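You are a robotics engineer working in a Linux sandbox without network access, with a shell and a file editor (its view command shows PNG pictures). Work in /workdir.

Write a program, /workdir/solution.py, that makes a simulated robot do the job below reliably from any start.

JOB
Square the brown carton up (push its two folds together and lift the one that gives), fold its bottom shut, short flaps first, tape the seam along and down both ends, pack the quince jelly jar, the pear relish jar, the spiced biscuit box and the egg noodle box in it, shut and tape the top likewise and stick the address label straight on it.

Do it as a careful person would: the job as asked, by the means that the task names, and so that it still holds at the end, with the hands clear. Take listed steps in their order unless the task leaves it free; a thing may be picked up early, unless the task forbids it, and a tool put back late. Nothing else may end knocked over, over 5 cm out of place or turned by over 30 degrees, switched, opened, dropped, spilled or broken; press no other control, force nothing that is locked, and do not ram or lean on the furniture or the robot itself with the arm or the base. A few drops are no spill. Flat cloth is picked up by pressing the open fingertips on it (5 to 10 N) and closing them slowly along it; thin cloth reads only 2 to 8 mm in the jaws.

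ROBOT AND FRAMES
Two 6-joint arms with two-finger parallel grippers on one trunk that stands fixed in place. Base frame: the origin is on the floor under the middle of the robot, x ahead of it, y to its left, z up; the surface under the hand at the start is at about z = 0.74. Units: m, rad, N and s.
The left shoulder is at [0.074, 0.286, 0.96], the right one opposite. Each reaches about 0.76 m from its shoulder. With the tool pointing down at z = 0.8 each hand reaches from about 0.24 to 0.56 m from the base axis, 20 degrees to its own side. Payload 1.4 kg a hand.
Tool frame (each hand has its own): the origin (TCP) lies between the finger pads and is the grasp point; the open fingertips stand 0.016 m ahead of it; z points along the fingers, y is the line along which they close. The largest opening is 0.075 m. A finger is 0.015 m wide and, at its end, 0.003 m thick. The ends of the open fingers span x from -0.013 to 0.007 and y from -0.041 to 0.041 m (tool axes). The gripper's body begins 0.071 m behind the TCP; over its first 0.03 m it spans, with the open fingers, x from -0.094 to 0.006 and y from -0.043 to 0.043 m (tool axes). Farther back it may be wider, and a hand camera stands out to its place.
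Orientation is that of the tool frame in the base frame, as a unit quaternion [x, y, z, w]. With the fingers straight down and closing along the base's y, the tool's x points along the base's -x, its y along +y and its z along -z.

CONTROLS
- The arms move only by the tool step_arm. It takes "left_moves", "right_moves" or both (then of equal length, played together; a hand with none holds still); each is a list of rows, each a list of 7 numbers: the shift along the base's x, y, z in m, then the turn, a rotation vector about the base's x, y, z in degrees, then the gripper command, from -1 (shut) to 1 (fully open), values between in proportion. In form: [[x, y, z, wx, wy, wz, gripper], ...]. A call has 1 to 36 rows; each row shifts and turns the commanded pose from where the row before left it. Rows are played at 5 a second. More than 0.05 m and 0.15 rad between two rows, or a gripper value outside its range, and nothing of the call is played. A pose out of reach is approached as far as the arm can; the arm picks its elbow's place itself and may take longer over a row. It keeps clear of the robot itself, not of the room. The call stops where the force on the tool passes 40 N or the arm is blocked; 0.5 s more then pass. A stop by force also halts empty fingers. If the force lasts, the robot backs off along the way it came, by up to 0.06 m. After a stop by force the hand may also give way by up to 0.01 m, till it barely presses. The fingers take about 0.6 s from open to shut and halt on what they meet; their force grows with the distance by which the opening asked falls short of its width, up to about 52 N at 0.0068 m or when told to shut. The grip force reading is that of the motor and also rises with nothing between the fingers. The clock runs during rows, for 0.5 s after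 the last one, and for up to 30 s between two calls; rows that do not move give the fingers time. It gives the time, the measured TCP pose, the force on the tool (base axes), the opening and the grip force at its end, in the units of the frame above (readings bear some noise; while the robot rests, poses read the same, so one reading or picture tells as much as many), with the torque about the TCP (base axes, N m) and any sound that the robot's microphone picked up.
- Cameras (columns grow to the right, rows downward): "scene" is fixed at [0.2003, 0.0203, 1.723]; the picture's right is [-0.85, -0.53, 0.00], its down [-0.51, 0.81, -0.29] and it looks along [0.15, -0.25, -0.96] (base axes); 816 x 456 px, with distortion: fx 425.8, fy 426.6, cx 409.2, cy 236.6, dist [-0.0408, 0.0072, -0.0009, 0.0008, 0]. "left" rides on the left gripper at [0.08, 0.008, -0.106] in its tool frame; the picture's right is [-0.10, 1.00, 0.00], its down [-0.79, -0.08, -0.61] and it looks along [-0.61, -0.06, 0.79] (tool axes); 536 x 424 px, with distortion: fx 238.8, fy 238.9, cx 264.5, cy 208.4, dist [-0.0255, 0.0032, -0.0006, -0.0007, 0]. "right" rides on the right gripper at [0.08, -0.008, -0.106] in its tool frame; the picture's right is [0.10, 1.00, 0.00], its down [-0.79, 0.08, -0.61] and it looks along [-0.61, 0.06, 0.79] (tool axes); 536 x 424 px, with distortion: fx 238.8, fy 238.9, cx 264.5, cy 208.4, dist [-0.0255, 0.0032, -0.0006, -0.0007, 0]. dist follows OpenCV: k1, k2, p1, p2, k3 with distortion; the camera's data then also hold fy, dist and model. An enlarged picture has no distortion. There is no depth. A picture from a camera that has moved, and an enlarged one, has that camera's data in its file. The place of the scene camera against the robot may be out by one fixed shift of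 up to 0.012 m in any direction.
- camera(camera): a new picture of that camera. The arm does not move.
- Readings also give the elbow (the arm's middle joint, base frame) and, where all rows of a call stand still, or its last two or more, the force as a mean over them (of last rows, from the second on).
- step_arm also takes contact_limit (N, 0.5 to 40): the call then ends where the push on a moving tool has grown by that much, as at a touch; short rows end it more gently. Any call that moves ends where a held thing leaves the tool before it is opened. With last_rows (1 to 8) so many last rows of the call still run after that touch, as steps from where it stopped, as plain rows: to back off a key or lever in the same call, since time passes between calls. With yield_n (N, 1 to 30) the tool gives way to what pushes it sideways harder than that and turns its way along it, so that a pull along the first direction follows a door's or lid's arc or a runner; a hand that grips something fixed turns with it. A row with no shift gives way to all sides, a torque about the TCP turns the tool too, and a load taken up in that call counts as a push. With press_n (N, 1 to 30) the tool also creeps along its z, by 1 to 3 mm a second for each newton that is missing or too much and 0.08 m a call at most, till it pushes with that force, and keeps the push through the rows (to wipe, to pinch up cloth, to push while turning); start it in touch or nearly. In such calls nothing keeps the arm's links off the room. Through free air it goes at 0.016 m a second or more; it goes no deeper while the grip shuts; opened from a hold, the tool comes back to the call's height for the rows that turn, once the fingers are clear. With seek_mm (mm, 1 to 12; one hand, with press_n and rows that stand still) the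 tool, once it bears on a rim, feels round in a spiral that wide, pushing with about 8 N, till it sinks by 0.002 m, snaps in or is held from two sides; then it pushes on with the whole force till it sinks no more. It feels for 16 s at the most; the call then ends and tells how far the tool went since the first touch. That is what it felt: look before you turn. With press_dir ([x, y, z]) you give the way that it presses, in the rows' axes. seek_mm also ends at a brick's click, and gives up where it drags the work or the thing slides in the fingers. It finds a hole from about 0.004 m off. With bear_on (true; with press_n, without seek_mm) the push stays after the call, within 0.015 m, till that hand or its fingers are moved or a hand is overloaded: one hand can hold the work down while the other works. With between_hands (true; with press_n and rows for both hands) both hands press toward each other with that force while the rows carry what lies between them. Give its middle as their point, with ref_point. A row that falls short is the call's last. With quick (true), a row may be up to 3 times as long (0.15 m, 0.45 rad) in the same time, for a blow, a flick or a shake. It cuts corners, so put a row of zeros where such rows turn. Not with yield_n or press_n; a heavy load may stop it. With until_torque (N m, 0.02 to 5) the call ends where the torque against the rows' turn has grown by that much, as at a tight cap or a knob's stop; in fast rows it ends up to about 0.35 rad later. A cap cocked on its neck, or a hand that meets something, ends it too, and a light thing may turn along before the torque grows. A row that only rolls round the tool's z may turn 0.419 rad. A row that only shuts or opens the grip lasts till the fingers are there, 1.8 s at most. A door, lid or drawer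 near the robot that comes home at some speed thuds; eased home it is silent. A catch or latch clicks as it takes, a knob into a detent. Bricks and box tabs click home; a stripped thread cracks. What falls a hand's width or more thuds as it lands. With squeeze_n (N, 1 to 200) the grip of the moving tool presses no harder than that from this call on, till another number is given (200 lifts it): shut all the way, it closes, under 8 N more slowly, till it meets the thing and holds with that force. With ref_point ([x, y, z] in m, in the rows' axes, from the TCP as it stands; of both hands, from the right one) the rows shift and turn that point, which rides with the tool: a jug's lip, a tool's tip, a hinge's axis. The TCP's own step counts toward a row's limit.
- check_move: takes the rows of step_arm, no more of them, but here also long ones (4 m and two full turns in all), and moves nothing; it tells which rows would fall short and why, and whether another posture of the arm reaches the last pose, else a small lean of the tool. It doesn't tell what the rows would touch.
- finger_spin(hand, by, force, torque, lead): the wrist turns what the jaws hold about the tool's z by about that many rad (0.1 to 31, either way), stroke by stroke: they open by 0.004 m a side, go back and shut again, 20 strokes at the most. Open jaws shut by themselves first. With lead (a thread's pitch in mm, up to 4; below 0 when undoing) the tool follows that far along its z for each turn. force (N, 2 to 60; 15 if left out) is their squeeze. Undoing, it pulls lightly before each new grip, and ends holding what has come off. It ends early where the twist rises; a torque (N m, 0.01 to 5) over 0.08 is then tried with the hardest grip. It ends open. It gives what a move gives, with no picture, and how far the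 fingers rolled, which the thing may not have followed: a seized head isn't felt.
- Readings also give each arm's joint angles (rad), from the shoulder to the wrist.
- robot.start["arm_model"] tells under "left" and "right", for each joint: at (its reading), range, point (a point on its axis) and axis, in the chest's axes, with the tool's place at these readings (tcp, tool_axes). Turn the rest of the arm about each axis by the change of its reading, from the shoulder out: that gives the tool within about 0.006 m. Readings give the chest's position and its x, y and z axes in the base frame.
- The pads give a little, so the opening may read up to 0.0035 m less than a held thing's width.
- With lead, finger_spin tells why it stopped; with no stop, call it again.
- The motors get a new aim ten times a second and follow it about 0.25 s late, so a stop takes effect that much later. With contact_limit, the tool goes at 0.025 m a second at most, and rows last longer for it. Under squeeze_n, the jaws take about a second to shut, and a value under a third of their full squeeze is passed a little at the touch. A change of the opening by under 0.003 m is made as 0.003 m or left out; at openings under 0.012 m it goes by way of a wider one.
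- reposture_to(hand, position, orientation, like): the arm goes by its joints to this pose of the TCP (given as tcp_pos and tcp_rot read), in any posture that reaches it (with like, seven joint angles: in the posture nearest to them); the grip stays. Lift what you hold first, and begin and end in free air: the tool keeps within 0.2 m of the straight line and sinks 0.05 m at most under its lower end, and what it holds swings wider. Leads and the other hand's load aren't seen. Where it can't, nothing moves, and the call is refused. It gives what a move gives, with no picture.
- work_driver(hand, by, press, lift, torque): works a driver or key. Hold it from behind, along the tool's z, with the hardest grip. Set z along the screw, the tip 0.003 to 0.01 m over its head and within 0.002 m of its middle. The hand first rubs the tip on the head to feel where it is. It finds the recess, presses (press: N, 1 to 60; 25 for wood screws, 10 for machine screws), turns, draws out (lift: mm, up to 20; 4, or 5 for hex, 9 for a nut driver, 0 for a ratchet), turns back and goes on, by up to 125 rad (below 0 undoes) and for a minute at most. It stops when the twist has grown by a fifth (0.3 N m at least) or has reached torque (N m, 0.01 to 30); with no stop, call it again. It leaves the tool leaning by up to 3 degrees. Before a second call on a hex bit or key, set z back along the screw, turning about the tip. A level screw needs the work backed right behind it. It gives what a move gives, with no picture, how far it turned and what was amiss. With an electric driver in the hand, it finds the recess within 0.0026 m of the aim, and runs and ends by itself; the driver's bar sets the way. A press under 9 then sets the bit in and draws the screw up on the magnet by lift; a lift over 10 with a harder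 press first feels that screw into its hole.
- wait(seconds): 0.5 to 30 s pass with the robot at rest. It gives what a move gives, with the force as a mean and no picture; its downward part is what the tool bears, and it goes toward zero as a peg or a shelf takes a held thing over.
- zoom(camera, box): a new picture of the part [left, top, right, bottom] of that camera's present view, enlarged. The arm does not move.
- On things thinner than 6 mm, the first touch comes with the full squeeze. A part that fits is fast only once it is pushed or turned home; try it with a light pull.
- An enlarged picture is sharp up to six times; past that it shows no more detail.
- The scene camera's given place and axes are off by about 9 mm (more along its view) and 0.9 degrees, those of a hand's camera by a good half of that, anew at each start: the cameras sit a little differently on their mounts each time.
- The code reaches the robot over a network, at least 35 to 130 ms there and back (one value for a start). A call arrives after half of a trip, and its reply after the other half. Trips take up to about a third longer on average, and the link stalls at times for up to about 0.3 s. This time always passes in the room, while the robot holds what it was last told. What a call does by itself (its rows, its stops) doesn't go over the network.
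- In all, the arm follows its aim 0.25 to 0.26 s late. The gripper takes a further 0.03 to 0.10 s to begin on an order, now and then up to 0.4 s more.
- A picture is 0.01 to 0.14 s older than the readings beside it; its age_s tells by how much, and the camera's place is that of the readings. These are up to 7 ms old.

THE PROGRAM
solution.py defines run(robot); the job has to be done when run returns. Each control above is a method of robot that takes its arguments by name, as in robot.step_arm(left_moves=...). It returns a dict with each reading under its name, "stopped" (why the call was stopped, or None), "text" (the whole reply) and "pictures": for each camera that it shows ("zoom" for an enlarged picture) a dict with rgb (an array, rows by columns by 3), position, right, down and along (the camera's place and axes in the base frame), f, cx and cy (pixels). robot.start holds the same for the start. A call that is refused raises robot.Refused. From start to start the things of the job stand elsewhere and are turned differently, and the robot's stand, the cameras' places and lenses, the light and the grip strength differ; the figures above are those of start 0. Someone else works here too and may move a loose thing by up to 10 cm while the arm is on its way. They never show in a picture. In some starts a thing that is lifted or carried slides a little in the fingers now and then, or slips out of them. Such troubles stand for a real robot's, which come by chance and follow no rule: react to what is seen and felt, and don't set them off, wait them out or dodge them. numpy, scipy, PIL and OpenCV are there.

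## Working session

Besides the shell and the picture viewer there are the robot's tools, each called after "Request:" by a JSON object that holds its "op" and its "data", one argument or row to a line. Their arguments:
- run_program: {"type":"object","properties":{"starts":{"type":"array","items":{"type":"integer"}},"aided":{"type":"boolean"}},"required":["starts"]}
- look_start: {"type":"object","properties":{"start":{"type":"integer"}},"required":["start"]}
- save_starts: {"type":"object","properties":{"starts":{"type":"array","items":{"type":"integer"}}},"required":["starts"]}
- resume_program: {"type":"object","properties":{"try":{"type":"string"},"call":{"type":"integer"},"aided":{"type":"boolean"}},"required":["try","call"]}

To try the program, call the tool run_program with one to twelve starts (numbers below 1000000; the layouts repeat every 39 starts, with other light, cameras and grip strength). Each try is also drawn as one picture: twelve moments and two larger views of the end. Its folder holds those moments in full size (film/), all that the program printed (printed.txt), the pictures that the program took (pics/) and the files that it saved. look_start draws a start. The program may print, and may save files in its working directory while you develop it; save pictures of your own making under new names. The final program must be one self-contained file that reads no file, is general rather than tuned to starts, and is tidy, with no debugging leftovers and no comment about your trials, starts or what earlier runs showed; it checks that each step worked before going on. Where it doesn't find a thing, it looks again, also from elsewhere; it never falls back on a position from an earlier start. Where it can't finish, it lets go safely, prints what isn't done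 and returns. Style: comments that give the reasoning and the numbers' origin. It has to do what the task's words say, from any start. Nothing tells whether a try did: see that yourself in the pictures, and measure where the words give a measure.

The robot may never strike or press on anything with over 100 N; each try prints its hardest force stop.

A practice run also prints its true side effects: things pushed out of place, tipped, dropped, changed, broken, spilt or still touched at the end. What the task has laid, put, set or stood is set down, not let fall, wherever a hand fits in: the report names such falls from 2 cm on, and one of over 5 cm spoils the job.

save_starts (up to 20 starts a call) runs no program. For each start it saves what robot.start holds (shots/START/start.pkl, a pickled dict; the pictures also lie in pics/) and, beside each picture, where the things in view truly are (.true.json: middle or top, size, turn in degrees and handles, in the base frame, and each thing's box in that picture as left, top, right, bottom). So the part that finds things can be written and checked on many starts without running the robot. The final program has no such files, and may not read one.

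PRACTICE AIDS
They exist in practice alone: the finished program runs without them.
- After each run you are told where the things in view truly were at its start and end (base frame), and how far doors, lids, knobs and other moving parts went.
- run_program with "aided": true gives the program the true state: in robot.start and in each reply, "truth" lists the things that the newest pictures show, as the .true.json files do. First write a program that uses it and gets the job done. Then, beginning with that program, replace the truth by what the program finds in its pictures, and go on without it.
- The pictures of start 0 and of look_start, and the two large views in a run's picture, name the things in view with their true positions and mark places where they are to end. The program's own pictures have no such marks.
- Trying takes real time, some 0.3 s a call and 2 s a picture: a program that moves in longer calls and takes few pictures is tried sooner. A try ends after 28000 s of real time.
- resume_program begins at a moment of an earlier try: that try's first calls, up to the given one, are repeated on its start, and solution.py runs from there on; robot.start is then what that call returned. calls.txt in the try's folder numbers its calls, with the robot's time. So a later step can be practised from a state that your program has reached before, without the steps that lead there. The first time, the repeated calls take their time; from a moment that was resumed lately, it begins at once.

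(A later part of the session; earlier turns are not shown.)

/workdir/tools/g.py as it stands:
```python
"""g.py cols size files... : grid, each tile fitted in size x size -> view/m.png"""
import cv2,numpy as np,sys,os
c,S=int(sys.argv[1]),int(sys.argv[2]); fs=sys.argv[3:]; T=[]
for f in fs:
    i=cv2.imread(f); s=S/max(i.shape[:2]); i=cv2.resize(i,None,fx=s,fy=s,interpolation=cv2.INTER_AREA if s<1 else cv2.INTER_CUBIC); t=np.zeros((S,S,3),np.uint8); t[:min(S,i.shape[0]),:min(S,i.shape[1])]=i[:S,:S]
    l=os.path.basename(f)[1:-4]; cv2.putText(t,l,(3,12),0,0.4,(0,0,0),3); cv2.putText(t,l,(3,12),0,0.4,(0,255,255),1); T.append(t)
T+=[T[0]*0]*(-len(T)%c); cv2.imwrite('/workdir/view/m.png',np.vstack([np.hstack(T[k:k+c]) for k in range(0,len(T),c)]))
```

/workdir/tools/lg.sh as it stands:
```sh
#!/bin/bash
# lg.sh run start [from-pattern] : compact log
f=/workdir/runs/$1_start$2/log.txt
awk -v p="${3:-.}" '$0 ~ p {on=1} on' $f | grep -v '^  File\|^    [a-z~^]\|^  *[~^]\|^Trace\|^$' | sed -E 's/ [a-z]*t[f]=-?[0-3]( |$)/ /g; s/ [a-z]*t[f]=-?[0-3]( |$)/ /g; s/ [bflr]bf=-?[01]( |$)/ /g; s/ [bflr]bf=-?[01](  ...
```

```bash
cd /workdir; ls runs | grep 054; for s in 54 57 64 67 72; do echo "=== $s"; W=230 tools/lg.sh 054 $s | grep -E "quarter_turn|ck turn|turn_round|turn_endwise" | head -22; done
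```

```text
054_start40
054_start41
054_start44
054_start54
054_start57
054_start64
054_start67
054_start72
=== 54
[554 886s] SEE q=0.42 n=3 3s d=[40. -56.] p=[0.427 -0.292 0.91 ] yaw=-179.9 skew=3.3 folds=[90, 90, 90, 90] | C=[0.443, -0.215, 0.859] yaw=-179 tilt=90 bbf=90 fbf=90 lbf=90 lw=87 rbf=90 <quarter_turn:2239>
[554 886s] == ck turn_endwise
[569 918s] SEE q=0.52 n=2 10s d=[96. 7.] p=[0.525 -0.284 0.91 ] yaw=139.1 skew=3.3 folds=[90, 90, 90, 90] | C=[0.585, -0.223, 0.859] yaw=140 tilt=90 bbf=90 fbf=90 lbf=90 rbf=90 <quarter_turn:2239>
[584 954s] SEE q=0.47 n=3 2s d=[-2. 3.] p=[0.523 -0.281 0.91 ] yaw=138.2 skew=3.3 folds=[90, 90, 90, 90] | C=[0.588, -0.225, 0.859] yaw=139 tilt=90 bbf=90 fbf=90 lbf=90 rbf=90 <quarter_turn:2239>
[596 980s] SEE q=0.52 n=3 1s d=[-25. -12.] p=[0.497 -0.293 0.91 ] yaw=117.8 skew=3.3 folds=[90, 90, 90, 90] | C=[0.573, -0.256, 0.859] yaw=118 tilt=90 bbf=90 fbf=90 lbf=90 lw=87 rbf=90 <quarter_turn:2239>
[612 1005s] SEE q=0.52 n=3 1s d=[-7. 1.] p=[0.491 -0.293 0.91 ] yaw=111.4 skew=3.3 folds=[90, 90, 90, 90] | C=[0.569, -0.262, 0.859] yaw=112 tilt=90 bbf=90 fbf=90 lbf=90 lw=87 rbf=90 <quarter_turn:2239>
[626 1027s] SEE q=0.47 n=3 2s d=[-7. 2.] p=[0.484 -0.291 0.91 ] yaw=107.7 skew=3.3 folds=[90, 90, 90, 90] | C=[0.566, -0.267, 0.859] yaw=107 tilt=90 bbf=90 fbf=90 lbf=90 lw=87 rbf=90 <quarter_turn:2239>
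[626 1027s] TROUBLE recent call last): | File "solution.py", line 2695, in carry_out | step(shop) | ~~~~^^^^^^ | File "solution.py", line 2248, in turn_round | quarter_turn(shop, 90) | ~~~~~~~~~~~~^^^^^^^^^^ | File "solution.py", 
[665 1085s] SEE q=0.49 n=3 1s d=[-3. 1.] p=[0.483 -0.291 0.91 ] yaw=105.8 skew=3.5 folds=[90, 92, 92, 94] | C=[0.565, -0.269, 0.859] yaw=106 tilt=90 bbf=90 fbf=90 lbf=90 lw=87 rbf=90 <quarter_turn:2239>
[680 1106s] SEE q=0.47 n=3 2s d=[-3. 1.] p=[0.482 -0.292 0.91 ] yaw=105.6 skew=3.5 folds=[90, 92, 92, 94] | C=[0.566, -0.271, 0.859] yaw=106 tilt=90 bbf=90 fbf=90 lbf=90 lw=87 rbf=90 <quarter_turn:2239>
[696 1130s] SEE q=0.50 n=3 1s d=[-2. 3.] p=[0.483 -0.291 0.91 ] yaw=104.7 skew=3.5 folds=[90, 92, 92, 94] | C=[0.566, -0.271, 0.859] yaw=105 tilt=90 bbf=90 fbf=90 lbf=90 lw=87 rbf=90 <quarter_turn:2239>
[712 1152s] SEE q=0.48 n=3 2s d=[-4. 2.] p=[0.481 -0.292 0.91 ] yaw=102.4 skew=3.5 folds=[90, 92, 92, 94] | C=[0.565, -0.273, 0.859] yaw=103 tilt=90 bbf=90 fbf=90 lbf=90 lw=87 rbf=90 <quarter_turn:2239>
[727 1175s] SEE q=0.50 n=3 1s d=[-3. 1.] p=[0.481 -0.292 0.91 ] yaw=101.3 skew=3.4 folds=[90, 92, 92, 94] | C=[0.564, -0.275, 0.859] yaw=102 tilt=90 bbf=90 fbf=90 lbf=90 lw=87 rbf=90 <quarter_turn:2239>
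[727 1175s] TROUBLE recent call last): | File "solution.py", line 2695, in carry_out | step(shop) | ~~~~^^^^^^ | File "solution.py", line 2248, in turn_round | quarter_turn(shop, 90) | ~~~~~~~~~~~~^^^^^^^^^^ | File "solution.py", 
[765 1231s] SEE q=0.54 n=3 1s d=[-2. 1.] p=[0.481 -0.293 0.91 ] yaw=101.1 skew=3.6 folds=[91, 91, 94, 91] | C=[0.565, -0.277, 0.859] yaw=101 tilt=90 bbf=90 fbf=90 lbf=90 lw=87 rbf=90 <quarter_turn:2239>
[781 1253s] SEE q=0.52 n=3 1s d=[-2. 2.] p=[0.481 -0.293 0.91 ] yaw=100.4 skew=3.6 folds=[91, 91, 94, 91] | C=[0.565, -0.278, 0.859] yaw=100 tilt=90 bbf=90 fbf=90 lbf=90 lw=87 rbf=90 <quarter_turn:2239>
[797 1276s] SEE q=0.51 n=3 1s d=[-2. 1.] p=[0.481 -0.294 0.91 ] yaw=100.2 skew=3.6 folds=[91, 91, 94, 91] | C=[0.565, -0.279, 0.859] yaw=100 tilt=90 bbf=90 fbf=90 lbf=90 lw=87 rbf=90 <quarter_turn:2239>
[813 1298s] SEE q=0.49 n=3 1s d=[-4. 3.] p=[0.48 -0.293 0.91 ] yaw=98.5 skew=3.6 folds=[91, 91, 94, 91] | C=[0.565, -0.28, 0.859] yaw=99 tilt=90 bbf=90 fbf=90 lbf=90 lw=87 rbf=90 <quarter_turn:2239>
[828 1319s] SEE q=0.49 n=3 1s d=[-4. 1.] p=[0.479 -0.293 0.91 ] yaw=97.5 skew=3.6 folds=[91, 91, 94, 91] | C=[0.564, -0.281, 0.859] yaw=98 tilt=90 bbf=90 fbf=90 lbf=90 lw=87 rbf=90 <quarter_turn:2239>
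[828 1319s] TROUBLE recent call last): | File "solution.py", line 2695, in carry_out | step(shop) | ~~~~^^^^^^ | File "solution.py", line 2248, in turn_round | quarter_turn(shop, 90) | ~~~~~~~~~~~~^^^^^^^^^^ | File "solution.py", 
[850 1349s] == ck turn_round
[1449 2264s] SEE q=0.44 n=3 3s d=[4. -6.] p=[0.422 -0.291 0.843] yaw=-179.5 skew=-2.3 folds=[90, 90, 90, 90] | C=[0.429, -0.214, 0.792] yaw=1 tilt=90 bbf=90 btf=90 fbf=90 ftf=90 lbf=90 ltf=90 lw=87 rbf=90 rtf=90 <quarter_turn:2239
=== 57
[371 594s] SEE q=0.52 n=3 1s d=[-15. 2.] p=[0.413 -0.175 0.91 ] yaw=179.7 skew=2.3 folds=[90, 90, 90, 90] | C=[0.419, -0.119, 0.859] yaw=178 tilt=90 bbf=90 fbf=90 lbf=90 lw=87 rbf=90 <quarter_turn:2239>
[371 594s] == ck turn_endwise
[387 624s] SEE q=0.49 n=3 2s d=[-60. 7.] p=[0.355 -0.168 0.91 ] yaw=124.8 skew=2.3 folds=[90, 90, 90, 90] | C=[0.413, -0.145, 0.859] yaw=124 tilt=90 bbf=90 fbf=90 lbf=90 lw=87 rbf=90 <quarter_turn:2239>
[400 649s] SEE q=0.51 n=3 1s d=[5. -2.] p=[0.358 -0.17 0.91 ] yaw=120.2 skew=2.3 folds=[90, 90, 90, 90] | C=[0.42, -0.152, 0.859] yaw=119 tilt=90 bbf=90 fbf=90 lbf=90 lw=87 rbf=90 <quarter_turn:2239>
[413 670s] SEE q=0.51 n=3 1s d=[4. -2.] p=[0.362 -0.173 0.91 ] yaw=117.1 skew=2.3 folds=[90, 90, 90, 90] | C=[0.425, -0.158, 0.859] yaw=116 tilt=90 bbf=90 fbf=90 lbf=90 lw=87 rbf=90 <quarter_turn:2239>
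[427 693s] SEE q=0.48 n=3 2s d=[-0. 1.] p=[0.363 -0.173 0.91 ] yaw=114.2 skew=2.3 folds=[90, 90, 90, 90] | C=[0.427, -0.161, 0.859] yaw=113 tilt=90 bbf=90 fbf=90 lbf=90 lw=87 rbf=90 <quarter_turn:2239>
[439 711s] SEE q=0.50 n=3 1s d=[0. -0.] p=[0.363 -0.173 0.91 ] yaw=112.8 skew=2.3 folds=[90, 90, 90, 90] | C=[0.428, -0.162, 0.859] yaw=112 tilt=90 bbf=90 fbf=90 lbf=90 lw=87 rbf=90 <quarter_turn:2239>
[439 711s] TROUBLE recent call last): | File "solution.py", line 2695, in carry_out | step(shop) | ~~~~^^^^^^ | File "solution.py", line 2248, in turn_round | quarter_turn(shop, 90) | ~~~~~~~~~~~~^^^^^^^^^^ | File "solution.py", l
[466 758s] SEE q=0.55 n=3 1s d=[3. -2.] p=[0.365 -0.174 0.91 ] yaw=109.9 skew=3.1 folds=[90, 89, 92, 91] | C=[0.431, -0.167, 0.859] yaw=108 tilt=90 bbf=90 fbf=90 lbf=90 lw=87 rbf=90 <quarter_turn:2239>
[480 777s] SEE q=0.59 n=3 1s d=[2. -0.] p=[0.367 -0.174 0.91 ] yaw=106.6 skew=3.1 folds=[90, 89, 92, 91] | C=[0.434, -0.172, 0.859] yaw=105 tilt=90 bbf=90 fbf=90 lbf=90 lw=87 rbf=90 <quarter_turn:2239>
[495 797s] SEE q=0.56 n=3 1s d=[1. -1.] p=[0.367 -0.175 0.91 ] yaw=106.3 skew=3.1 folds=[90, 89, 92, 91] | C=[0.434, -0.173, 0.859] yaw=104 tilt=90 bbf=90 fbf=90 lbf=90 lw=87 rbf=90 <quarter_turn:2239>
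[510 818s] SEE q=0.54 n=3 1s d=[0. 1.] p=[0.368 -0.174 0.91 ] yaw=104.9 skew=3.1 folds=[90, 89, 92, 91] | C=[0.435, -0.174, 0.859] yaw=103 tilt=90 bbf=90 fbf=90 lbf=90 lw=87 rbf=90 <quarter_turn:2239>
[522 836s] SEE q=0.55 n=3 1s d=[0. -1.] p=[0.368 -0.175 0.91 ] yaw=104.8 skew=3.1 folds=[90, 89, 92, 91] | C=[0.435, -0.175, 0.859] yaw=103 tilt=90 bbf=90 fbf=90 lbf=90 lw=87 rbf=90 <quarter_turn:2239>
[522 836s] TROUBLE recent call last): | File "solution.py", line 2695, in carry_out | step(shop) | ~~~~^^^^^^ | File "solution.py", line 2248, in turn_round | quarter_turn(shop, 90) | ~~~~~~~~~~~~^^^^^^^^^^ | File "solution.py", l
[550 885s] SEE q=0.48 n=3 2s d=[0. 0.] p=[0.368 -0.175 0.91 ] yaw=103.9 skew=3.1 folds=[93, 93, 88, 85] | C=[0.436, -0.175, 0.859] yaw=102 tilt=90 bbf=90 fbf=90 lbf=90 lw=87 rbf=90 <quarter_turn:2239>
[561 903s] SEE q=0.46 n=3 2s d=[0. -1.] p=[0.369 -0.175 0.91 ] yaw=103.9 skew=3.1 folds=[93, 93, 88, 85] | C=[0.436, -0.176, 0.859] yaw=102 tilt=90 bbf=90 fbf=90 lbf=90 lw=87 rbf=90 <quarter_turn:2239>
[575 924s] SEE q=0.47 n=3 2s d=[-0. -1.] p=[0.368 -0.175 0.91 ] yaw=103.0 skew=3.1 folds=[93, 93, 88, 85] | C=[0.437, -0.177, 0.859] yaw=101 tilt=90 bbf=90 fbf=90 lbf=90 lw=87 rbf=90 <quarter_turn:2239>
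[588 944s] SEE q=0.49 n=3 1s d=[-1. -0.] p=[0.369 -0.175 0.91 ] yaw=102.8 skew=3.1 folds=[93, 93, 88, 85] | C=[0.437, -0.177, 0.859] yaw=101 tilt=90 bbf=90 fbf=90 lbf=90 lw=87 rbf=90 <quarter_turn:2239>
[604 966s] SEE q=0.47 n=3 2s d=[-1. 0.] p=[0.369 -0.175 0.91 ] yaw=102.7 skew=3.1 folds=[93, 93, 88, 85] | C=[0.437, -0.177, 0.859] yaw=101 tilt=90 bbf=90 fbf=90 lbf=90 lw=87 rbf=90 <quarter_turn:2239>
[604 966s] TROUBLE recent call last): | File "solution.py", line 2695, in carry_out | step(shop) | ~~~~^^^^^^ | File "solution.py", line 2248, in turn_round | quarter_turn(shop, 90) | ~~~~~~~~~~~~^^^^^^^^^^ | File "solution.py", l
[632 1015s] SEE q=0.53 n=3 1s d=[-1. 1.] p=[0.369 -0.175 0.91 ] yaw=102.9 skew=3.2 folds=[93, 94, 92, 84] | C=[0.437, -0.177, 0.859] yaw=101 tilt=90 bbf=90 fbf=90 lbf=90 lw=87 rbf=90 <quarter_turn:2239>
[646 1034s] SEE q=0.56 n=3 1s d=[-0. -0.] p=[0.369 -0.175 0.91 ] yaw=102.6 skew=3.2 folds=[93, 94, 92, 84] | C=[0.437, -0.177, 0.859] yaw=101 tilt=90 bbf=90 fbf=90 lbf=90 lw=87 rbf=90 <quarter_turn:2239>
=== 64
[373 597s] SEE q=0.44 n=3 3s d=[5. -32.] p=[0.42 -0.176 0.91 ] yaw=-180.0 skew=2.6 folds=[90, 90, 90, 90] | C=[0.433, -0.116, 0.859] yaw=179 tilt=90 bbf=90 fbf=90 lbf=90 lw=87 rbf=90 <quarter_turn:2239>
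[373 597s] == ck turn_endwise
[389 627s] SEE q=0.46 n=3 2s d=[-31. 10.] p=[0.389 -0.166 0.91 ] yaw=109.2 skew=2.6 folds=[90, 90, 90, 90] | C=[0.464, -0.156, 0.859] yaw=108 tilt=90 bbf=90 fbf=90 lbf=90 lw=87 rbf=90 <quarter_turn:2239>
[402 652s] SEE q=0.57 n=3 1s d=[6. -7.] p=[0.394 -0.173 0.91 ] yaw=105.4 skew=2.5 folds=[90, 90, 90, 90] | C=[0.47, -0.169, 0.859] yaw=104 tilt=90 bbf=90 fbf=90 lbf=90 lw=87 rbf=90 <quarter_turn:2239>
[416 672s] SEE q=0.52 n=3 1s d=[2. -1.] p=[0.395 -0.175 0.91 ] yaw=104.0 skew=2.6 folds=[90, 90, 90, 90] | C=[0.471, -0.171, 0.859] yaw=102 tilt=90 bbf=90 fbf=90 lbf=90 lw=87 rbf=90 <quarter_turn:2239>
[427 688s] SEE q=0.51 n=3 1s d=[1. -0.] p=[0.395 -0.175 0.91 ] yaw=102.3 skew=2.6 folds=[90, 90, 90, 90] | C=[0.472, -0.174, 0.859] yaw=101 tilt=90 bbf=90 fbf=90 lbf=90 lw=87 rbf=90 <quarter_turn:2239>
[440 707s] SEE q=0.49 n=3 1s d=[-0. 1.] p=[0.395 -0.174 0.91 ] yaw=100.0 skew=2.6 folds=[90, 90, 90, 90] | C=[0.473, -0.175, 0.859] yaw=98 tilt=90 bbf=90 fbf=90 lbf=90 lw=87 rbf=90 <quarter_turn:2239>
[440 707s] TROUBLE recent call last): | File "solution.py", line 2695, in carry_out | step(shop) | ~~~~^^^^^^ | File "solution.py", line 2248, in turn_round | quarter_turn(shop, 90) | ~~~~~~~~~~~~^^^^^^^^^^ | File "solution.py", l
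[472 755s] SEE q=0.61 n=3 1s d=[0. -1.] p=[0.395 -0.175 0.91 ] yaw=99.3 skew=2.8 folds=[89, 89, 95, 92] | C=[0.473, -0.177, 0.859] yaw=98 tilt=90 bbf=90 fbf=90 lbf=90 lw=87 rbf=90 <quarter_turn:2239>
[487 775s] SEE q=0.56 n=3 1s d=[0. -0.] p=[0.396 -0.175 0.91 ] yaw=98.9 skew=2.8 folds=[89, 89, 95, 92] | C=[0.474, -0.178, 0.859] yaw=97 tilt=90 bbf=90 fbf=90 lbf=90 lw=87 rbf=90 <quarter_turn:2239>
[501 794s] SEE q=0.57 n=3 1s d=[0. 0.] p=[0.395 -0.175 0.91 ] yaw=98.5 skew=2.8 folds=[89, 89, 95, 92] | C=[0.474, -0.179, 0.859] yaw=97 tilt=90 bbf=90 fbf=90 lbf=90 lw=87 rbf=90 <quarter_turn:2239>
[517 816s] SEE q=0.57 n=3 1s d=[1. -1.] p=[0.396 -0.176 0.91 ] yaw=96.9 skew=2.8 folds=[89, 89, 95, 92] | C=[0.475, -0.181, 0.859] yaw=95 tilt=90 bbf=90 fbf=90 lbf=90 lw=87 rbf=90 <quarter_turn:2239>
[517 816s] == ck turn_round
[1092 1647s] SEE q=0.53 n=3 3s d=[-80. 36.] p=[0.338 -0.161 0.843] yaw=-141.8 skew=-3.3 folds=[90, 90, 90, 90] | C=[0.304, -0.115, 0.792] yaw=37 tilt=90 bbf=90 btf=90 ftf=90 lbf=90 ltf=90 lw=87 rtf=90 <quarter_turn:2239>
[1106 1674s] SEE q=0.51 n=3 1s d=[4. -6.] p=[0.343 -0.166 0.843] yaw=-152.2 skew=-3.3 folds=[90, 90, 90, 90] | C=[0.318, -0.113, 0.792] yaw=26 tilt=90 bbf=90 btf=90 ftf=90 lbf=90 ltf=90 lw=87 rtf=90 <quarter_turn:2239>
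[1120 1697s] SEE q=0.47 n=3 2s d=[3. -4.] p=[0.345 -0.17 0.843] yaw=-155.6 skew=-3.3 folds=[90, 90, 90, 90] | C=[0.324, -0.115, 0.792] yaw=23 tilt=90 bbf=90 btf=90 ftf=90 lbf=90 ltf=90 lw=87 rtf=90 <quarter_turn:2239>
[1136 1719s] SEE q=0.46 n=3 2s d=[4. -5.] p=[0.348 -0.175 0.843] yaw=-159.7 skew=-3.3 folds=[90, 90, 90, 90] | C=[0.331, -0.118, 0.792] yaw=19 tilt=90 bbf=90 btf=90 ftf=90 lbf=90 ltf=90 lw=87 rtf=90 <quarter_turn:2239>
[1151 1741s] SEE q=0.47 n=3 2s d=[1. -0.] p=[0.349 -0.176 0.843] yaw=-161.2 skew=-3.3 folds=[90, 90, 90, 90] | C=[0.333, -0.119, 0.792] yaw=17 tilt=90 bbf=90 btf=90 ftf=90 lbf=90 ltf=90 lw=87 rtf=90 <quarter_turn:2239>
[1151 1741s] TROUBLE ent call last): | File "solution.py", line 2695, in carry_out | step(shop) | ~~~~^^^^^^ | File "solution.py", line 2244, in turn_endwise | quarter_turn(shop, 180) | ~~~~~~~~~~~~^^^^^^^^^^^ | File "solution.py"
[1178 1794s] SEE q=0.58 n=3 1s d=[0. -0.] p=[0.348 -0.177 0.843] yaw=-163.1 skew=-3.3 folds=[86, 89, 80, 91] | C=[0.335, -0.118, 0.792] yaw=16 tilt=90 bbf=90 btf=90 ftf=90 lbf=90 ltf=90 lw=87 rtf=90 <quarter_turn:2239>
[1192 1814s] SEE q=0.56 n=3 1s d=[0. -0.] p=[0.348 -0.177 0.843] yaw=-163.0 skew=-3.3 folds=[86, 89, 80, 91] | C=[0.335, -0.118, 0.792] yaw=16 tilt=90 bbf=90 btf=90 ftf=90 lbf=90 ltf=90 lw=87 rtf=90 <quarter_turn:2239>
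[1208 1836s] SEE q=0.56 n=3 1s d=[-0. -1.] p=[0.348 -0.178 0.843] yaw=-164.9 skew=-3.3 folds=[86, 89, 80, 91] | C=[0.338, -0.118, 0.792] yaw=14 tilt=90 bbf=90 btf=90 ftf=90 lbf=90 ltf=90 lw=87 rtf=90 <quarter_turn:2239>
=== 67
[368 617s] SEE q=0.46 n=3 2s d=[7. 18.] p=[0.419 -0.183 0.91 ] yaw=179.6 skew=-0.1 folds=[90, 90, 90, 90] | C=[0.431, -0.104, 0.859] yaw=-178 tilt=90 bbf=90 fbf=90 lbf=90 lw=88 rbf=90 <quarter_turn:2239>
[368 617s] == ck turn_endwise
[384 648s] SEE q=0.43 n=3 3s d=[42. -11.] p=[0.459 -0.197 0.91 ] yaw=112.6 skew=-0.1 folds=[90, 90, 90, 90] | C=[0.536, -0.158, 0.859] yaw=113 tilt=90 bbf=90 fbf=90 lbf=90 lw=88 rbf=90 <quarter_turn:2239>
[399 678s] SEE q=0.50 n=3 1s d=[-4. 4.] p=[0.454 -0.194 0.91 ] yaw=106.8 skew=-0.1 folds=[90, 90, 90, 90] | C=[0.535, -0.16, 0.859] yaw=109 tilt=90 bbf=90 fbf=90 lbf=90 lw=88 rbf=90 <quarter_turn:2239>
[413 701s] SEE q=0.48 n=3 1s d=[-2. 3.] p=[0.452 -0.192 0.91 ] yaw=102.6 skew=-0.1 folds=[90, 90, 90, 90] | C=[0.533, -0.162, 0.859] yaw=104 tilt=90 bbf=90 fbf=90 lbf=90 lw=88 rbf=90 <quarter_turn:2239>
[427 725s] SEE q=0.51 n=3 1s d=[-1. 1.] p=[0.452 -0.191 0.91 ] yaw=99.4 skew=-0.1 folds=[90, 90, 90, 90] | C=[0.534, -0.166, 0.859] yaw=101 tilt=90 bbf=90 fbf=90 lbf=90 lw=88 rbf=90 <quarter_turn:2239>
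[442 745s] SEE q=0.50 n=3 1s d=[-1. 0.] p=[0.451 -0.191 0.91 ] yaw=95.9 skew=-0.1 folds=[90, 90, 90, 90] | C=[0.533, -0.17, 0.859] yaw=97 tilt=90 bbf=90 fbf=90 lbf=90 lw=88 rbf=90 <quarter_turn:2239>
[442 745s] TROUBLE recent call last): | File "solution.py", line 2695, in carry_out | step(shop) | ~~~~^^^^^^ | File "solution.py", line 2248, in turn_round | quarter_turn(shop, 90) | ~~~~~~~~~~~~^^^^^^^^^^ | File "solution.py", l
[464 787s] == ck turn_round
[1003 1609s] SEE q=0.38 n=3 9s d=[-5. 4.] p=[0.415 -0.187 0.843] yaw=-179.4 skew=-2.2 folds=[90, 90, 90, 90] | C=[0.422, -0.104, 0.792] yaw=3 tilt=90 bbf=90 btf=90 fbf=90 ftf=90 ltf=90 lw=88 rtf=90 <quarter_turn:2239>
[1003 1609s] == ck turn_endwise
[1009 1633s] STOP stopped in row 2 (right hand): the force on the tool passed its limit at 40 N (the readings are from after the stop); the commanded pose is now the me <quarter_turn:2234 turn_round:2248>
[1048 1717s] SEE q=0.47 n=3 2s d=[75. -12.] p=[0.488 -0.199 0.843] yaw=127.3 skew=-2.2 folds=[87, 88, 103, 104] | C=[0.556, -0.14, 0.792] yaw=-51 tilt=90 bbf=90 btf=90 ftf=90 ltf=90 lw=88 rtf=90 <quarter_turn:2239>
[1063 1745s] SEE q=0.54 n=3 1s d=[-7. 5.] p=[0.483 -0.196 0.843] yaw=123.6 skew=-2.2 folds=[87, 88, 103, 104] | C=[0.554, -0.142, 0.792] yaw=-55 tilt=90 bbf=90 btf=90 fbf=90 ftf=90 ltf=90 lw=88 rtf=90 <quarter_turn:2239>
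[1079 1770s] SEE q=0.48 n=3 2s d=[-54. 8.] p=[0.431 -0.19 0.843] yaw=87.1 skew=-2.2 folds=[87, 88, 103, 104] | C=[0.512, -0.179, 0.792] yaw=-91 tilt=90 bbf=90 btf=90 fbf=90 ftf=90 lbf=90 ltf=90 lw=88 rtf=90 <quarter_turn:2239>
[1079 1770s] == ck turn_round
=== 72
[381 614s] SEE q=0.50 n=3 1s d=[-3. -24.] p=[0.411 -0.215 0.91 ] yaw=179.8 skew=1.5 folds=[90, 90, 90, 90] | C=[0.418, -0.153, 0.859] yaw=179 tilt=90 bbf=90 fbf=90 lbf=90 lw=87 rbf=90 <quarter_turn:2239>
[381 614s] == ck turn_endwise
[397 642s] SEE q=0.47 n=3 2s d=[-2. 3.] p=[0.409 -0.213 0.91 ] yaw=95.9 skew=1.5 folds=[90, 90, 90, 90] | C=[0.481, -0.219, 0.859] yaw=94 tilt=90 bbf=90 fbf=90 lbf=90 lw=87 rbf=90 <quarter_turn:2239>
[397 642s] == ck turn_round
[873 1334s] SEE q=0.45 n=3 3s d=[4. 3.] p=[0.411 -0.213 0.843] yaw=-175.9 skew=-2.9 folds=[90, 90, 90, 90] | C=[0.407, -0.151, 0.792] yaw=2 tilt=90 btf=90 fbf=90 ftf=90 lbf=90 ltf=90 lw=87 rtf=90 <quarter_turn:2239>
[873 1334s] == ck turn_endwise
[889 1362s] SEE q=0.46 n=3 2s d=[2. -1.] p=[0.413 -0.215 0.843] yaw=91.3 skew=-2.9 folds=[90, 90, 90, 90] | C=[0.484, -0.219, 0.792] yaw=-91 tilt=90 btf=90 ftf=90 lbf=90 ltf=90 lw=87 rtf=90 <quarter_turn:2239>
[889 1362s] == ck turn_round
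```

```bash
cd /workdir; for s in 40 41 44 54 57 64 67 72; do W=400 tools/lg.sh 054 $s | grep -B2 -A3 "NOTE shorts" | python3 -c "
import sys,re
L=sys.stdin.read().split('\n')
for i,l in enumerate(L):
    if 'NOTE shorts' in l:
        pre=[x for x in L[max(0,i-2):i] if 'SEE' in x]; post=[x for x in L[i+1:i+4] if 'SEE' in x]; off=[x for x in L[i+1:i+4] if 'OFF' in x]
        g=lambda p,x:(re.search(p,x).group(1) if x and re.search(p,x) else '-')
        pre=pre[-1] if pre else ''; post=post[0] if post else ''
        C=lambda x:[float(v) for v in g(r'C=\[(.*?)\]',x).split(',')] if 'C=' in x else [0,0,0]
        d=lambda a,b:[round(1000*(u-v)) for u,v in zip(C(a),C(b))][:2]
        T=lambda x:' '.join(re.findall(r'[lr][bt]f=\d+',x)[-4:])
        print($s,'z',g(r'p=\[.*? (0\.\d+) ?\] yaw',pre),'est',g(r'folds=\[(\d+, \d+)',pre),'|',T(pre),'| L',g(r'l: (F=.*?) w',l),'R',g(r'r: (F=.*?) w',l),'dC',d(l,pre),T(l),'|',d(post,pre),T(post),g(r'OFF (.*)',off[0] if off else ''))
" | sed -E 's/[lr]bf=(9[01]|89) [lr]tf/tf/g; s/\.\]/]/g; s/\. / /g'; done
```

```text
40 z 0.91 est 25, 25 | lbf=26 rbf=26 | L F=[-0.3 0.2 -2.2] err=[0 0 2] R F=[0.8 1 -4.4] err=[-1 -2 3] dC [1, -4] lbf=92 rbf=91 | [1, -4] lbf=95 rbf=95 [0.0008 0.0236 -0.0042]
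40 z 0.843 est 26, 26 | tf=26 tf=26 | L F=[-0.4 0 -1.9] err=[3 1 4] R F=[1.1 2.8 -6 ] err=[-1 -13 4] dC [0, 0] ltf=87 tf=87 | [0, 12] tf=96 rtf=90 [0.0097 0.0216 -0.0046]
40 z 0.843 est 52, 55 | ltf=55 tf=52 | L F=[-0.3 -0.5 -1.4] err=[3 2 0] R F=[0.2 2.4 -3.6] err=[-1 -13 -0] dC [0, 0] ltf=92 tf=92 | [-2, 8] tf=97 rtf=93 [0.0102 0.0229 -0.0054]
40 z 0.843 est 52, 57 | ltf=57 tf=52 | L F=[-0.8 1 -0.7] err=[0 2 -2] R F=[0.3 1.2 -3.4] err=[-1 -5 -0] dC [0, 0] ltf=93 tf=94 | [0, 0] ltf=95 rtf=96 [-0.0005 0.0208 -0.0038]
41 z 0.91 est 27, 26 | lbf=26 rbf=26 | L F=[0.2 -1.1 -3.3] err=[3 0 4] R F=[1 2.6 -5 ] err=[-1 -12 3] dC [1, -2] lbf=88 rbf=89 | [3, 12] lbf=89 rbf=96 [0.0116 0.022 -0.0035]
44 z 0.91 est 26, 26 | lbf=25 rbf=26 | L F=[-0.6 1.6 -1.8] err=[0 -2 3] R F=[0.6 2.7 -4.9] err=[-2 -12 4] dC [2, -2] lbf=88 rbf=88 | [4, 12] lbf=90 rbf=98 [0.0119 0.0237 -0.004 ]
44 z 0.91 est 52, 54 | lbf=52 rbf=56 | L F=[-0.3 1.3 -1.2] err=[-2 0 -2] R F=[0.7 1.4 -4.3] err=[-2 -4 1] dC [1, -2] lbf=94 rbf=93 | [1, 1] lbf=96 rbf=96 [0.0023 0.0203 -0.0042]
54 z 0.91 est 25, 25 | lbf=25 rbf=26 | L F=[-0.6 -0 -2.7] err=[5 -1 10] R F=[2.3 2.6 -7.8] err=[2 -14 10] dC [3, -10] lbf=80 rbf=81 | [1, 6] lbf=87 rbf=97 [0.0099 0.0225 -0.0046]
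54 z 0.91 est 47, 45 | lbf=49 rbf=56 | L F=[-0.5 0.3 -2.6] err=[3 -0 6] R F=[0.5 2.2 -4.3] err=[4 -10 3] dC [4, -4] lbf=85 rbf=90 | [1, 5] lbf=86 rbf=96 [0.0112 0.0202 -0.0033]
54 z 0.91 est 50, 46 | lbf=51 rbf=56 | L F=[-0.8 0.7 -2.3] err=[3 -1 5] R F=[0.3 2.2 -3.8] err=[2 -10 3] dC [1, -2] lbf=88 rbf=90 | [-2, 6] lbf=89 rbf=96 [0.01 0.0224 -0.003 ]
54 z 0.91 est 52, 41 | lbf=52 rbf=56 | L F=[-0.5 0.4 -2.5] err=[1 1 4] R F=[0.4 2.7 -3.5] err=[-0 -13 0] dC [0, -3] lbf=90 rbf=92 | [-2, 6] lbf=92 rbf=97 [0.0102 0.0236 -0.0061]
54 z 0.91 est 53, 46 | lbf=54 rbf=57 | L F=[-0.5 0.3 -2.1] err=[3 1 1] R F=[1.2 2.5 -4.9] err=[-2 -12 2] dC [-1, 1] lbf=92 rbf=91 | [-2, 4] lbf=95 rbf=97 [0.0086 0.0201 -0.0048]
54 z 0.91 est 53, 47 | lbf=54 rbf=57 | L F=[-0.4 0.8 -1.3] err=[-1 2 -2] R F=[0.3 0.5 -2.6] err=[-2 -1 -1] dC [1, -1] lbf=96 rbf=95 | [1, -1] lbf=97 rbf=96 [-0.0021 0.0253 -0.0045]
54 z 0.843 est 25, 26 | tf=26 tf=26 | L F=[-0.9 0.5 -3.7] err=[5 1 3] R F=[1.8 2.6 -6.6] err=[0 -13 6] dC [0, 0] ltf=85 tf=88 | [0, 5] tf=94 rtf=93 [0.0092 0.021 -0.0046]
54 z 0.843 est 42, 40 | tf=55 tf=54 | L F=[-1.3 1.7 -1.2] err=[1 2 1] R F=[1 0.2 -4.3] err=[-2 0 2] dC [0, 0] ltf=92 tf=92 | [0, 0] ltf=95 rtf=96 [-0.0037 0.0181 -0.0039]
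57 z 0.91 est 24, 24 | lbf=26 rbf=26 | L F=[-0.1 -0.2 -2.5] err=[2 0 1] R F=[0.9 0.7 -4.5] err=[-1 -3 5] dC [0, -3] lbf=87 rbf=87 | [0, -3] lbf=94 rbf=93 [0.0004 0.0246 -0.0052]
64 z 0.91 est 28, 25 | lbf=26 rbf=26 | L F=[0.2 -1.8 -3.9] err=[4 0 7] R F=[1.3 3 -6.3] err=[-1 -15 7] dC [2, -4] lbf=80 rbf=82 | [0, 13] lbf=82 rbf=96 [0.013 0.0221 -0.0046]
64 z 0.91 est 51, 54 | lbf=48 rbf=54 | L F=[0.1 -1.2 -3.2] err=[2 2 -2] R F=[-0.2 1.2 -2.5] err=[-1 -5 -0] dC [0, 0] lbf=94 rbf=92 | [-1, 4] lbf=95 rbf=95 [0.0025 0.0238 -0.0047]
64 z 0.843 est 27, 26 | tf=26 tf=25 | L F=[-0.1 -1.4 -3 ] err=[5 2 1] R F=[1.2 0.7 -5.2] err=[0 -2 5] dC [0, 0] ltf=88 tf=88 | [0, 0] ltf=93 rtf=93 [-0.003 0.0187 -0.0038]
67 z 0.91 est 27, 26 | lbf=26 rbf=26 | L F=[-0 -0.9 -3.3] err=[3 1 0] R F=[0.8 1.3 -4.7] err=[-1 -4 4] dC [2, -6] lbf=91 rbf=89 | [2, -3] lbf=95 rbf=94 [-0.0009 0.0217 -0.0042]
67 z 0.843 est 26, 24 | tf=26 tf=26 | L F=[-0 -1.2 -3.7] err=[2 3 -3] R F=[0.8 1 -4.3] err=[-1 -3 2] dC [0, 0] tf=90 tf=92 | [0, 0] ltf=94 rtf=94 [-0.0025 0.0212 -0.0044]
72 z 0.91 est 25, 24 | lbf=25 rbf=25 | L F=[-0.2 -0.5 -3.4] err=[1 1 6] R F=[1.5 2.9 -6.8] err=[-1 -13 8] dC [3, -4] lbf=82 rbf=80 | [3, 10] lbf=88 rbf=94 [0.012 0.0222 -0.005 ]
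72 z 0.91 est 52, 54 | lbf=51 rbf=55 | L F=[-0.1 -0.3 -2.5] err=[-1 2 1] R F=[0.5 0.3 -3.2] err=[-2 1 1] dC [0, 0] lbf=90 rbf=90 | [0, 0] lbf=93 rbf=93 [-0.0017 0.0228 -0.0046]
72 z 0.843 est 27, 24 | tf=26 tf=26 | L F=[-0.1 -1.1 -3.3] err=[1 3 3] R F=[1.4 0.5 -5.5] err=[-4 0 5] dC [0, 0] ltf=87 tf=87 | [0, 0] ltf=93 rtf=94 [-0.0031 0.0139 -0.005 ]
```

```bash
cd /workdir; for s in 54 67; do echo "=== $s"; W=250 tools/lg.sh 054 $s "ck return_gun" | head -12 | sed -E 's/ [bflr][bt]f=[0-9]+//g'; ls runs/054_start$s/k*_over.jpg | tail -2; done; W=250 tools/lg.sh 054 72 "ck return_gun" | sed -E 's/ [bflr][bt]f=[0-9]+//g' | head -30
```

```text
=== 54
[2128 3290s] == ck return_gun
[2131 3290s] SEE q=0.47 n=3 0s d=[-2. 2.] p=[0.438 -0.292 0.843] yaw=-92.2 skew=-2.5 folds=[90, 90, 90, 90] | C=[0.521, -0.286, 0.792] yaw=-93 tilt=90 lw=87 <take_label:2531>
[2134 3290s] FIND the label feeder q=0.55 [0.559 -0.038 -2.408] moved [2. -2. -0.] <take_label:2532>
[2134 3290s] label 0.59 ('left', array([0.94, 0. , -0.34]), 0)
[2138 3304s] FIND the label feeder q=0.51 [0.559 -0.038 -2.252] moved [-0. 0. 0.] <take_label:2537>
[2147 3314s] NOTE label l: F=[0.8 -0.8 -0.4] err=[-0. 3. -3.] w=0.0003 r: F=[-0.1 0. 2.1] err=[-1. 3. -2.] w=0.0459 C=[0.521, -0.286, 0.792] yaw=-93 tilt=90 lw=87
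[2150 3322s] NOTE over l: F=[-0.3 0.1 -1.1] err=[-1. 2. 5.] w=0.0003 r: F=[-0.1 0.1 2.4] err=[-1. 3. -3.] w=0.0459 C=[0.521, -0.286, 0.792] yaw=-93 tilt=90 lw=87
[2153 3322s] TROUBLE Traceback (most recent call last): | File "solution.py", line 2695, in carry_out | step(shop) | ~~~~^^^^^^ | File "solution.py", line 2557, in take_label | raise Trouble("the label is not in the hand") | sol.Trouble: the label is
[2154 3322s] NOTE trouble l: F=[-0.3 0.1 -1.1] err=[-1. 2. 5.] w=0.0003 r: F=[-0.1 0.1 2.4] err=[-1. 3. -3.] w=0.0459 C=[0.521, -0.286, 0.792] yaw=-93 tilt=90 lw=87
[2159 3333s] SEE q=0.53 n=2 0s d=[1. -2.] p=[0.439 -0.294 0.843] yaw=-92.8 skew=-2.5 folds=[90, 92, 92, 93] | C=[0.521, -0.286, 0.792] yaw=-93 tilt=90 <take_stock:2678>
[2159 3333s] choose l 1.40 #34/60 az=-57 tilt=60 x=[-0.3 0.4 -0.9] 0.0s <face:1368>
[2163 3339s] SEE q=0.45 n=3 0s d=[-0. 0.] p=[0.439 -0.294 0.843] yaw=-93.0 skew=-2.5 folds=[92, 91, 92, 90] | C=[0.521, -0.286, 0.792] yaw=-93 tilt=90 lw=87 <take_stock:2681>
runs/054_start54/k2294_over.jpg
runs/054_start54/k2331_over.jpg
=== 67
[1186 1930s] == ck return_gun
[1188 1930s] SEE q=0.47 n=2 0s d=[0. 0.] p=[0.43 -0.193 0.843] yaw=-92.6 skew=-2.2 folds=[87, 88, 103, 104] | C=[0.512, -0.179, 0.792] yaw=-91 tilt=90 lw=88 <take_label:2531>
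[1190 1930s] FIND the label feeder q=0.59 [0.554 0.059 -6.486] moved [-3. 0. -0.] <take_label:2532>
[1190 1930s] label 0.6 ('left', array([0.98, 0. , -0.21]), 0)
[1195 1949s] FIND the label feeder q=0.39 [0.553 0.059 -7.226] moved [-1. 0. -1.] <take_label:2537>
[1206 1962s] NOTE label l: F=[0.8 0.3 -0.4] err=[-2. -2. -3.] w=0.0003 r: F=[0.1 0.2 1.6] err=[-2. 0. -2.] w=0.0457 C=[0.512, -0.179, 0.792] yaw=-91 tilt=90 lw=88
[1209 1970s] NOTE over l: F=[-0.1 0.2 -0.2] err=[-1. -0. 3.] w=0.0003 r: F=[0.1 0.2 1.6] err=[-2. 0. -2.] w=0.0457 C=[0.512, -0.179, 0.792] yaw=-91 tilt=90 lw=88
[1211 1970s] TROUBLE Traceback (most recent call last): | File "solution.py", line 2695, in carry_out | step(shop) | ~~~~^^^^^^ | File "solution.py", line 2557, in take_label | raise Trouble("the label is not in the hand") | sol.Trouble: the label is
[1212 1970s] NOTE trouble l: F=[-0.1 0.2 -0.2] err=[-1. -0. 3.] w=0.0003 r: F=[0.1 0.2 1.6] err=[-2. 0. -2.] w=0.0457 C=[0.512, -0.179, 0.792] yaw=-91 tilt=90 lw=88
[1216 1982s] SEE q=0.43 n=1 0s d=[-99. 33.] p=[0.331 -0.16 0.843] yaw=-91.4 skew=-2.2 folds=[85, 81, 104, 94] | C=[0.512, -0.179, 0.792] yaw=-91 tilt=90 <take_stock:2678>
[1216 1982s] choose l 1.40 #44/60 az=-39 tilt=45 x=[0.6 0.8 -0. ] 0.0s <face:1368>
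[1219 1988s] SEE q=0.54 n=1 2s d=[96. -25.] p=[0.427 -0.185 0.843] yaw=-92.8 skew=-2.2 folds=[88, 82, 108, 92] | C=[0.512, -0.179, 0.792] yaw=-91 tilt=90 lw=88 <take_stock:2681>
runs/054_start67/k0131_over.jpg
runs/054_start67/k1209_over.jpg
[991 1491s] == ck return_gun
[993 1491s] SEE q=0.49 n=2 0s d=[-0. -1.] p=[0.412 -0.215 0.843] yaw=-89.7 skew=-2.9 folds=[90, 90, 90, 90] | C=[0.484, -0.219, 0.792] yaw=-91 tilt=90 lw=87 <take_label:2531>
[995 1491s] FIND the label feeder q=0.56 [0.51 0.051 4.791] moved [0. 0. -0.] <take_label:2532>
[995 1491s] label 0.59 ('left', array([0.94, 0. , -0.34]), 0)
[999 1506s] FIND the label feeder q=0.62 [0.511 0.051 4.123] moved [1. 0. -1.] <take_label:2537>
[1010 1517s] NOTE label l: F=[-1.6 0.1 -0.1] err=[2. 1. -2.] w=0.0000 r: F=[0.5 0.2 0.5] err=[-5. 2. 1.] w=0.0458 C=[0.484, -0.219, 0.792] yaw=-91 tilt=90 lw=87
[1013 1525s] NOTE over l: F=[-0.2 -0.3 -0.6] err=[1. 1. 4.] w=0.0000 r: F=[0.5 0.1 0.1] err=[-5. 2. 1.] w=0.0458 C=[0.484, -0.219, 0.792] yaw=-91 tilt=90 lw=87
[1015 1525s] == ck take_label
[1016 1526s] choose r 1.22 #23/32 az=90 tilt=50 x=[-0. 0.6 0.8] 0.0s <lay_label:2567>
[1020 1530s] SEE q=0.47 n=3 0s d=[0. 1.] p=[0.412 -0.214 0.843] yaw=-89.8 skew=-2.9 folds=[90, 90, 90, 90] | C=[0.484, -0.219, 0.792] yaw=-91 tilt=90 lw=87 <lay_label:2569>
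[1024 1533s] FIND the label q=0.51 [0.412 -0.215 -89.713] moved [-0. -1. 0.] <lay_label:2575>
[1024 1533s] choose r 1.23 #23/32 az=90 tilt=50 x=[-0. 0.6 0.8] 0.0s <lay_label:2580>
[1028 1538s] NOTE tacked l: F=[0.4 -1.2 -0.4] err=[-0. 1. 4.] w=0.0085 r: F=[-1. -2.3 -6.9] err=[-3. 3. -1.] w=0.0398 C=[0.484, -0.219, 0.792] yaw=-91 tilt=90 lw=87
[1032 1550s] == ck lay_label
[1034 1550s] SEE q=0.49 n=2 0s d=[-0. -1.] p=[0.412 -0.215 0.843] yaw=-90.0 skew=-2.9 folds=[90, 90, 90, 90] | C=[0.484, -0.219, 0.792] yaw=-91 tilt=90 lw=87 <seen:2599>
[1036 1550s] FIND the label q=0.86 [0.411 -0.212 -88.4 ] moved [-2. 3. 2.] <seen:2601>
[1036 1550s] choose r 1.40 #10/32 az=2 tilt=20 x=[-0.9 -0. -0.3] 0.0s <press_label:2604>
[1058 1584s] SEE q=0.50 n=2 0s d=[-2. 0.] p=[0.411 -0.215 0.843] yaw=-90.0 skew=-2.9 folds=[90, 90, 90, 90] | C=[0.484, -0.219, 0.792] yaw=-91 tilt=90 lw=87 <seen:2599>
[1060 1584s] FIND the label q=0.87 [0.409 -0.211 -88.233] moved [-2. 4. 2.] <seen:2601>
[1061 1584s] NOTE stuck l: F=[0.4 0.4 -3.2] err=[-0. 1. 4.] w=0.0085 r: F=[-0.5 -0.4 1.9] err=[-3. 2. -3.] w=0.0398 C=[0.484, -0.219, 0.792] yaw=-91 tilt=90 lw=87
[1061 1584s] == ck press_label
[1063 1589s] == ck park_both
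```

```bash
cd /workdir; ls runs/054_start54/pics | grep -E "^(21[45][0-9])_" ; ls runs/054_start67/pics | grep -E "^(12[01][0-9])_"; ls runs/054_start72/pics | grep -E "^(101[0-9])_"; python3 tools/g.py 4 330 runs/054_start54/k2150_over.jpg runs/054_start54/pics/215[1-3]_*.png runs/054_start67/k1209_over.jpg runs/054_start67/pics/121[01]_*.png runs/054_start72/k1013_over.jpg
```

```text
2147_zoom.json
2147_zoom.png
2151_zoom.json
2151_zoom.png
2152_left.json
2152_left.png
2158_zoom.json
2158_zoom.png
1201_zoom.json
1201_zoom.png
1208_zoom.json
1208_zoom.png
1211_zoom.json
1211_zoom.png
1212_left.json
1212_left.png
1213_right.json
1213_right.png
1215_zoom.json
1215_zoom.png
1216_left.json
1216_left.png
1217_right.json
1217_right.png
1219_zoom.json
1219_zoom.png
1012_zoom.json
1012_zoom.png
1013_left.json
1013_left.png
1014_right.json
1014_right.png
1016_zoom.json
1016_zoom.png
1017_left.json
1017_left.png
1018_right.json
1018_right.png
```

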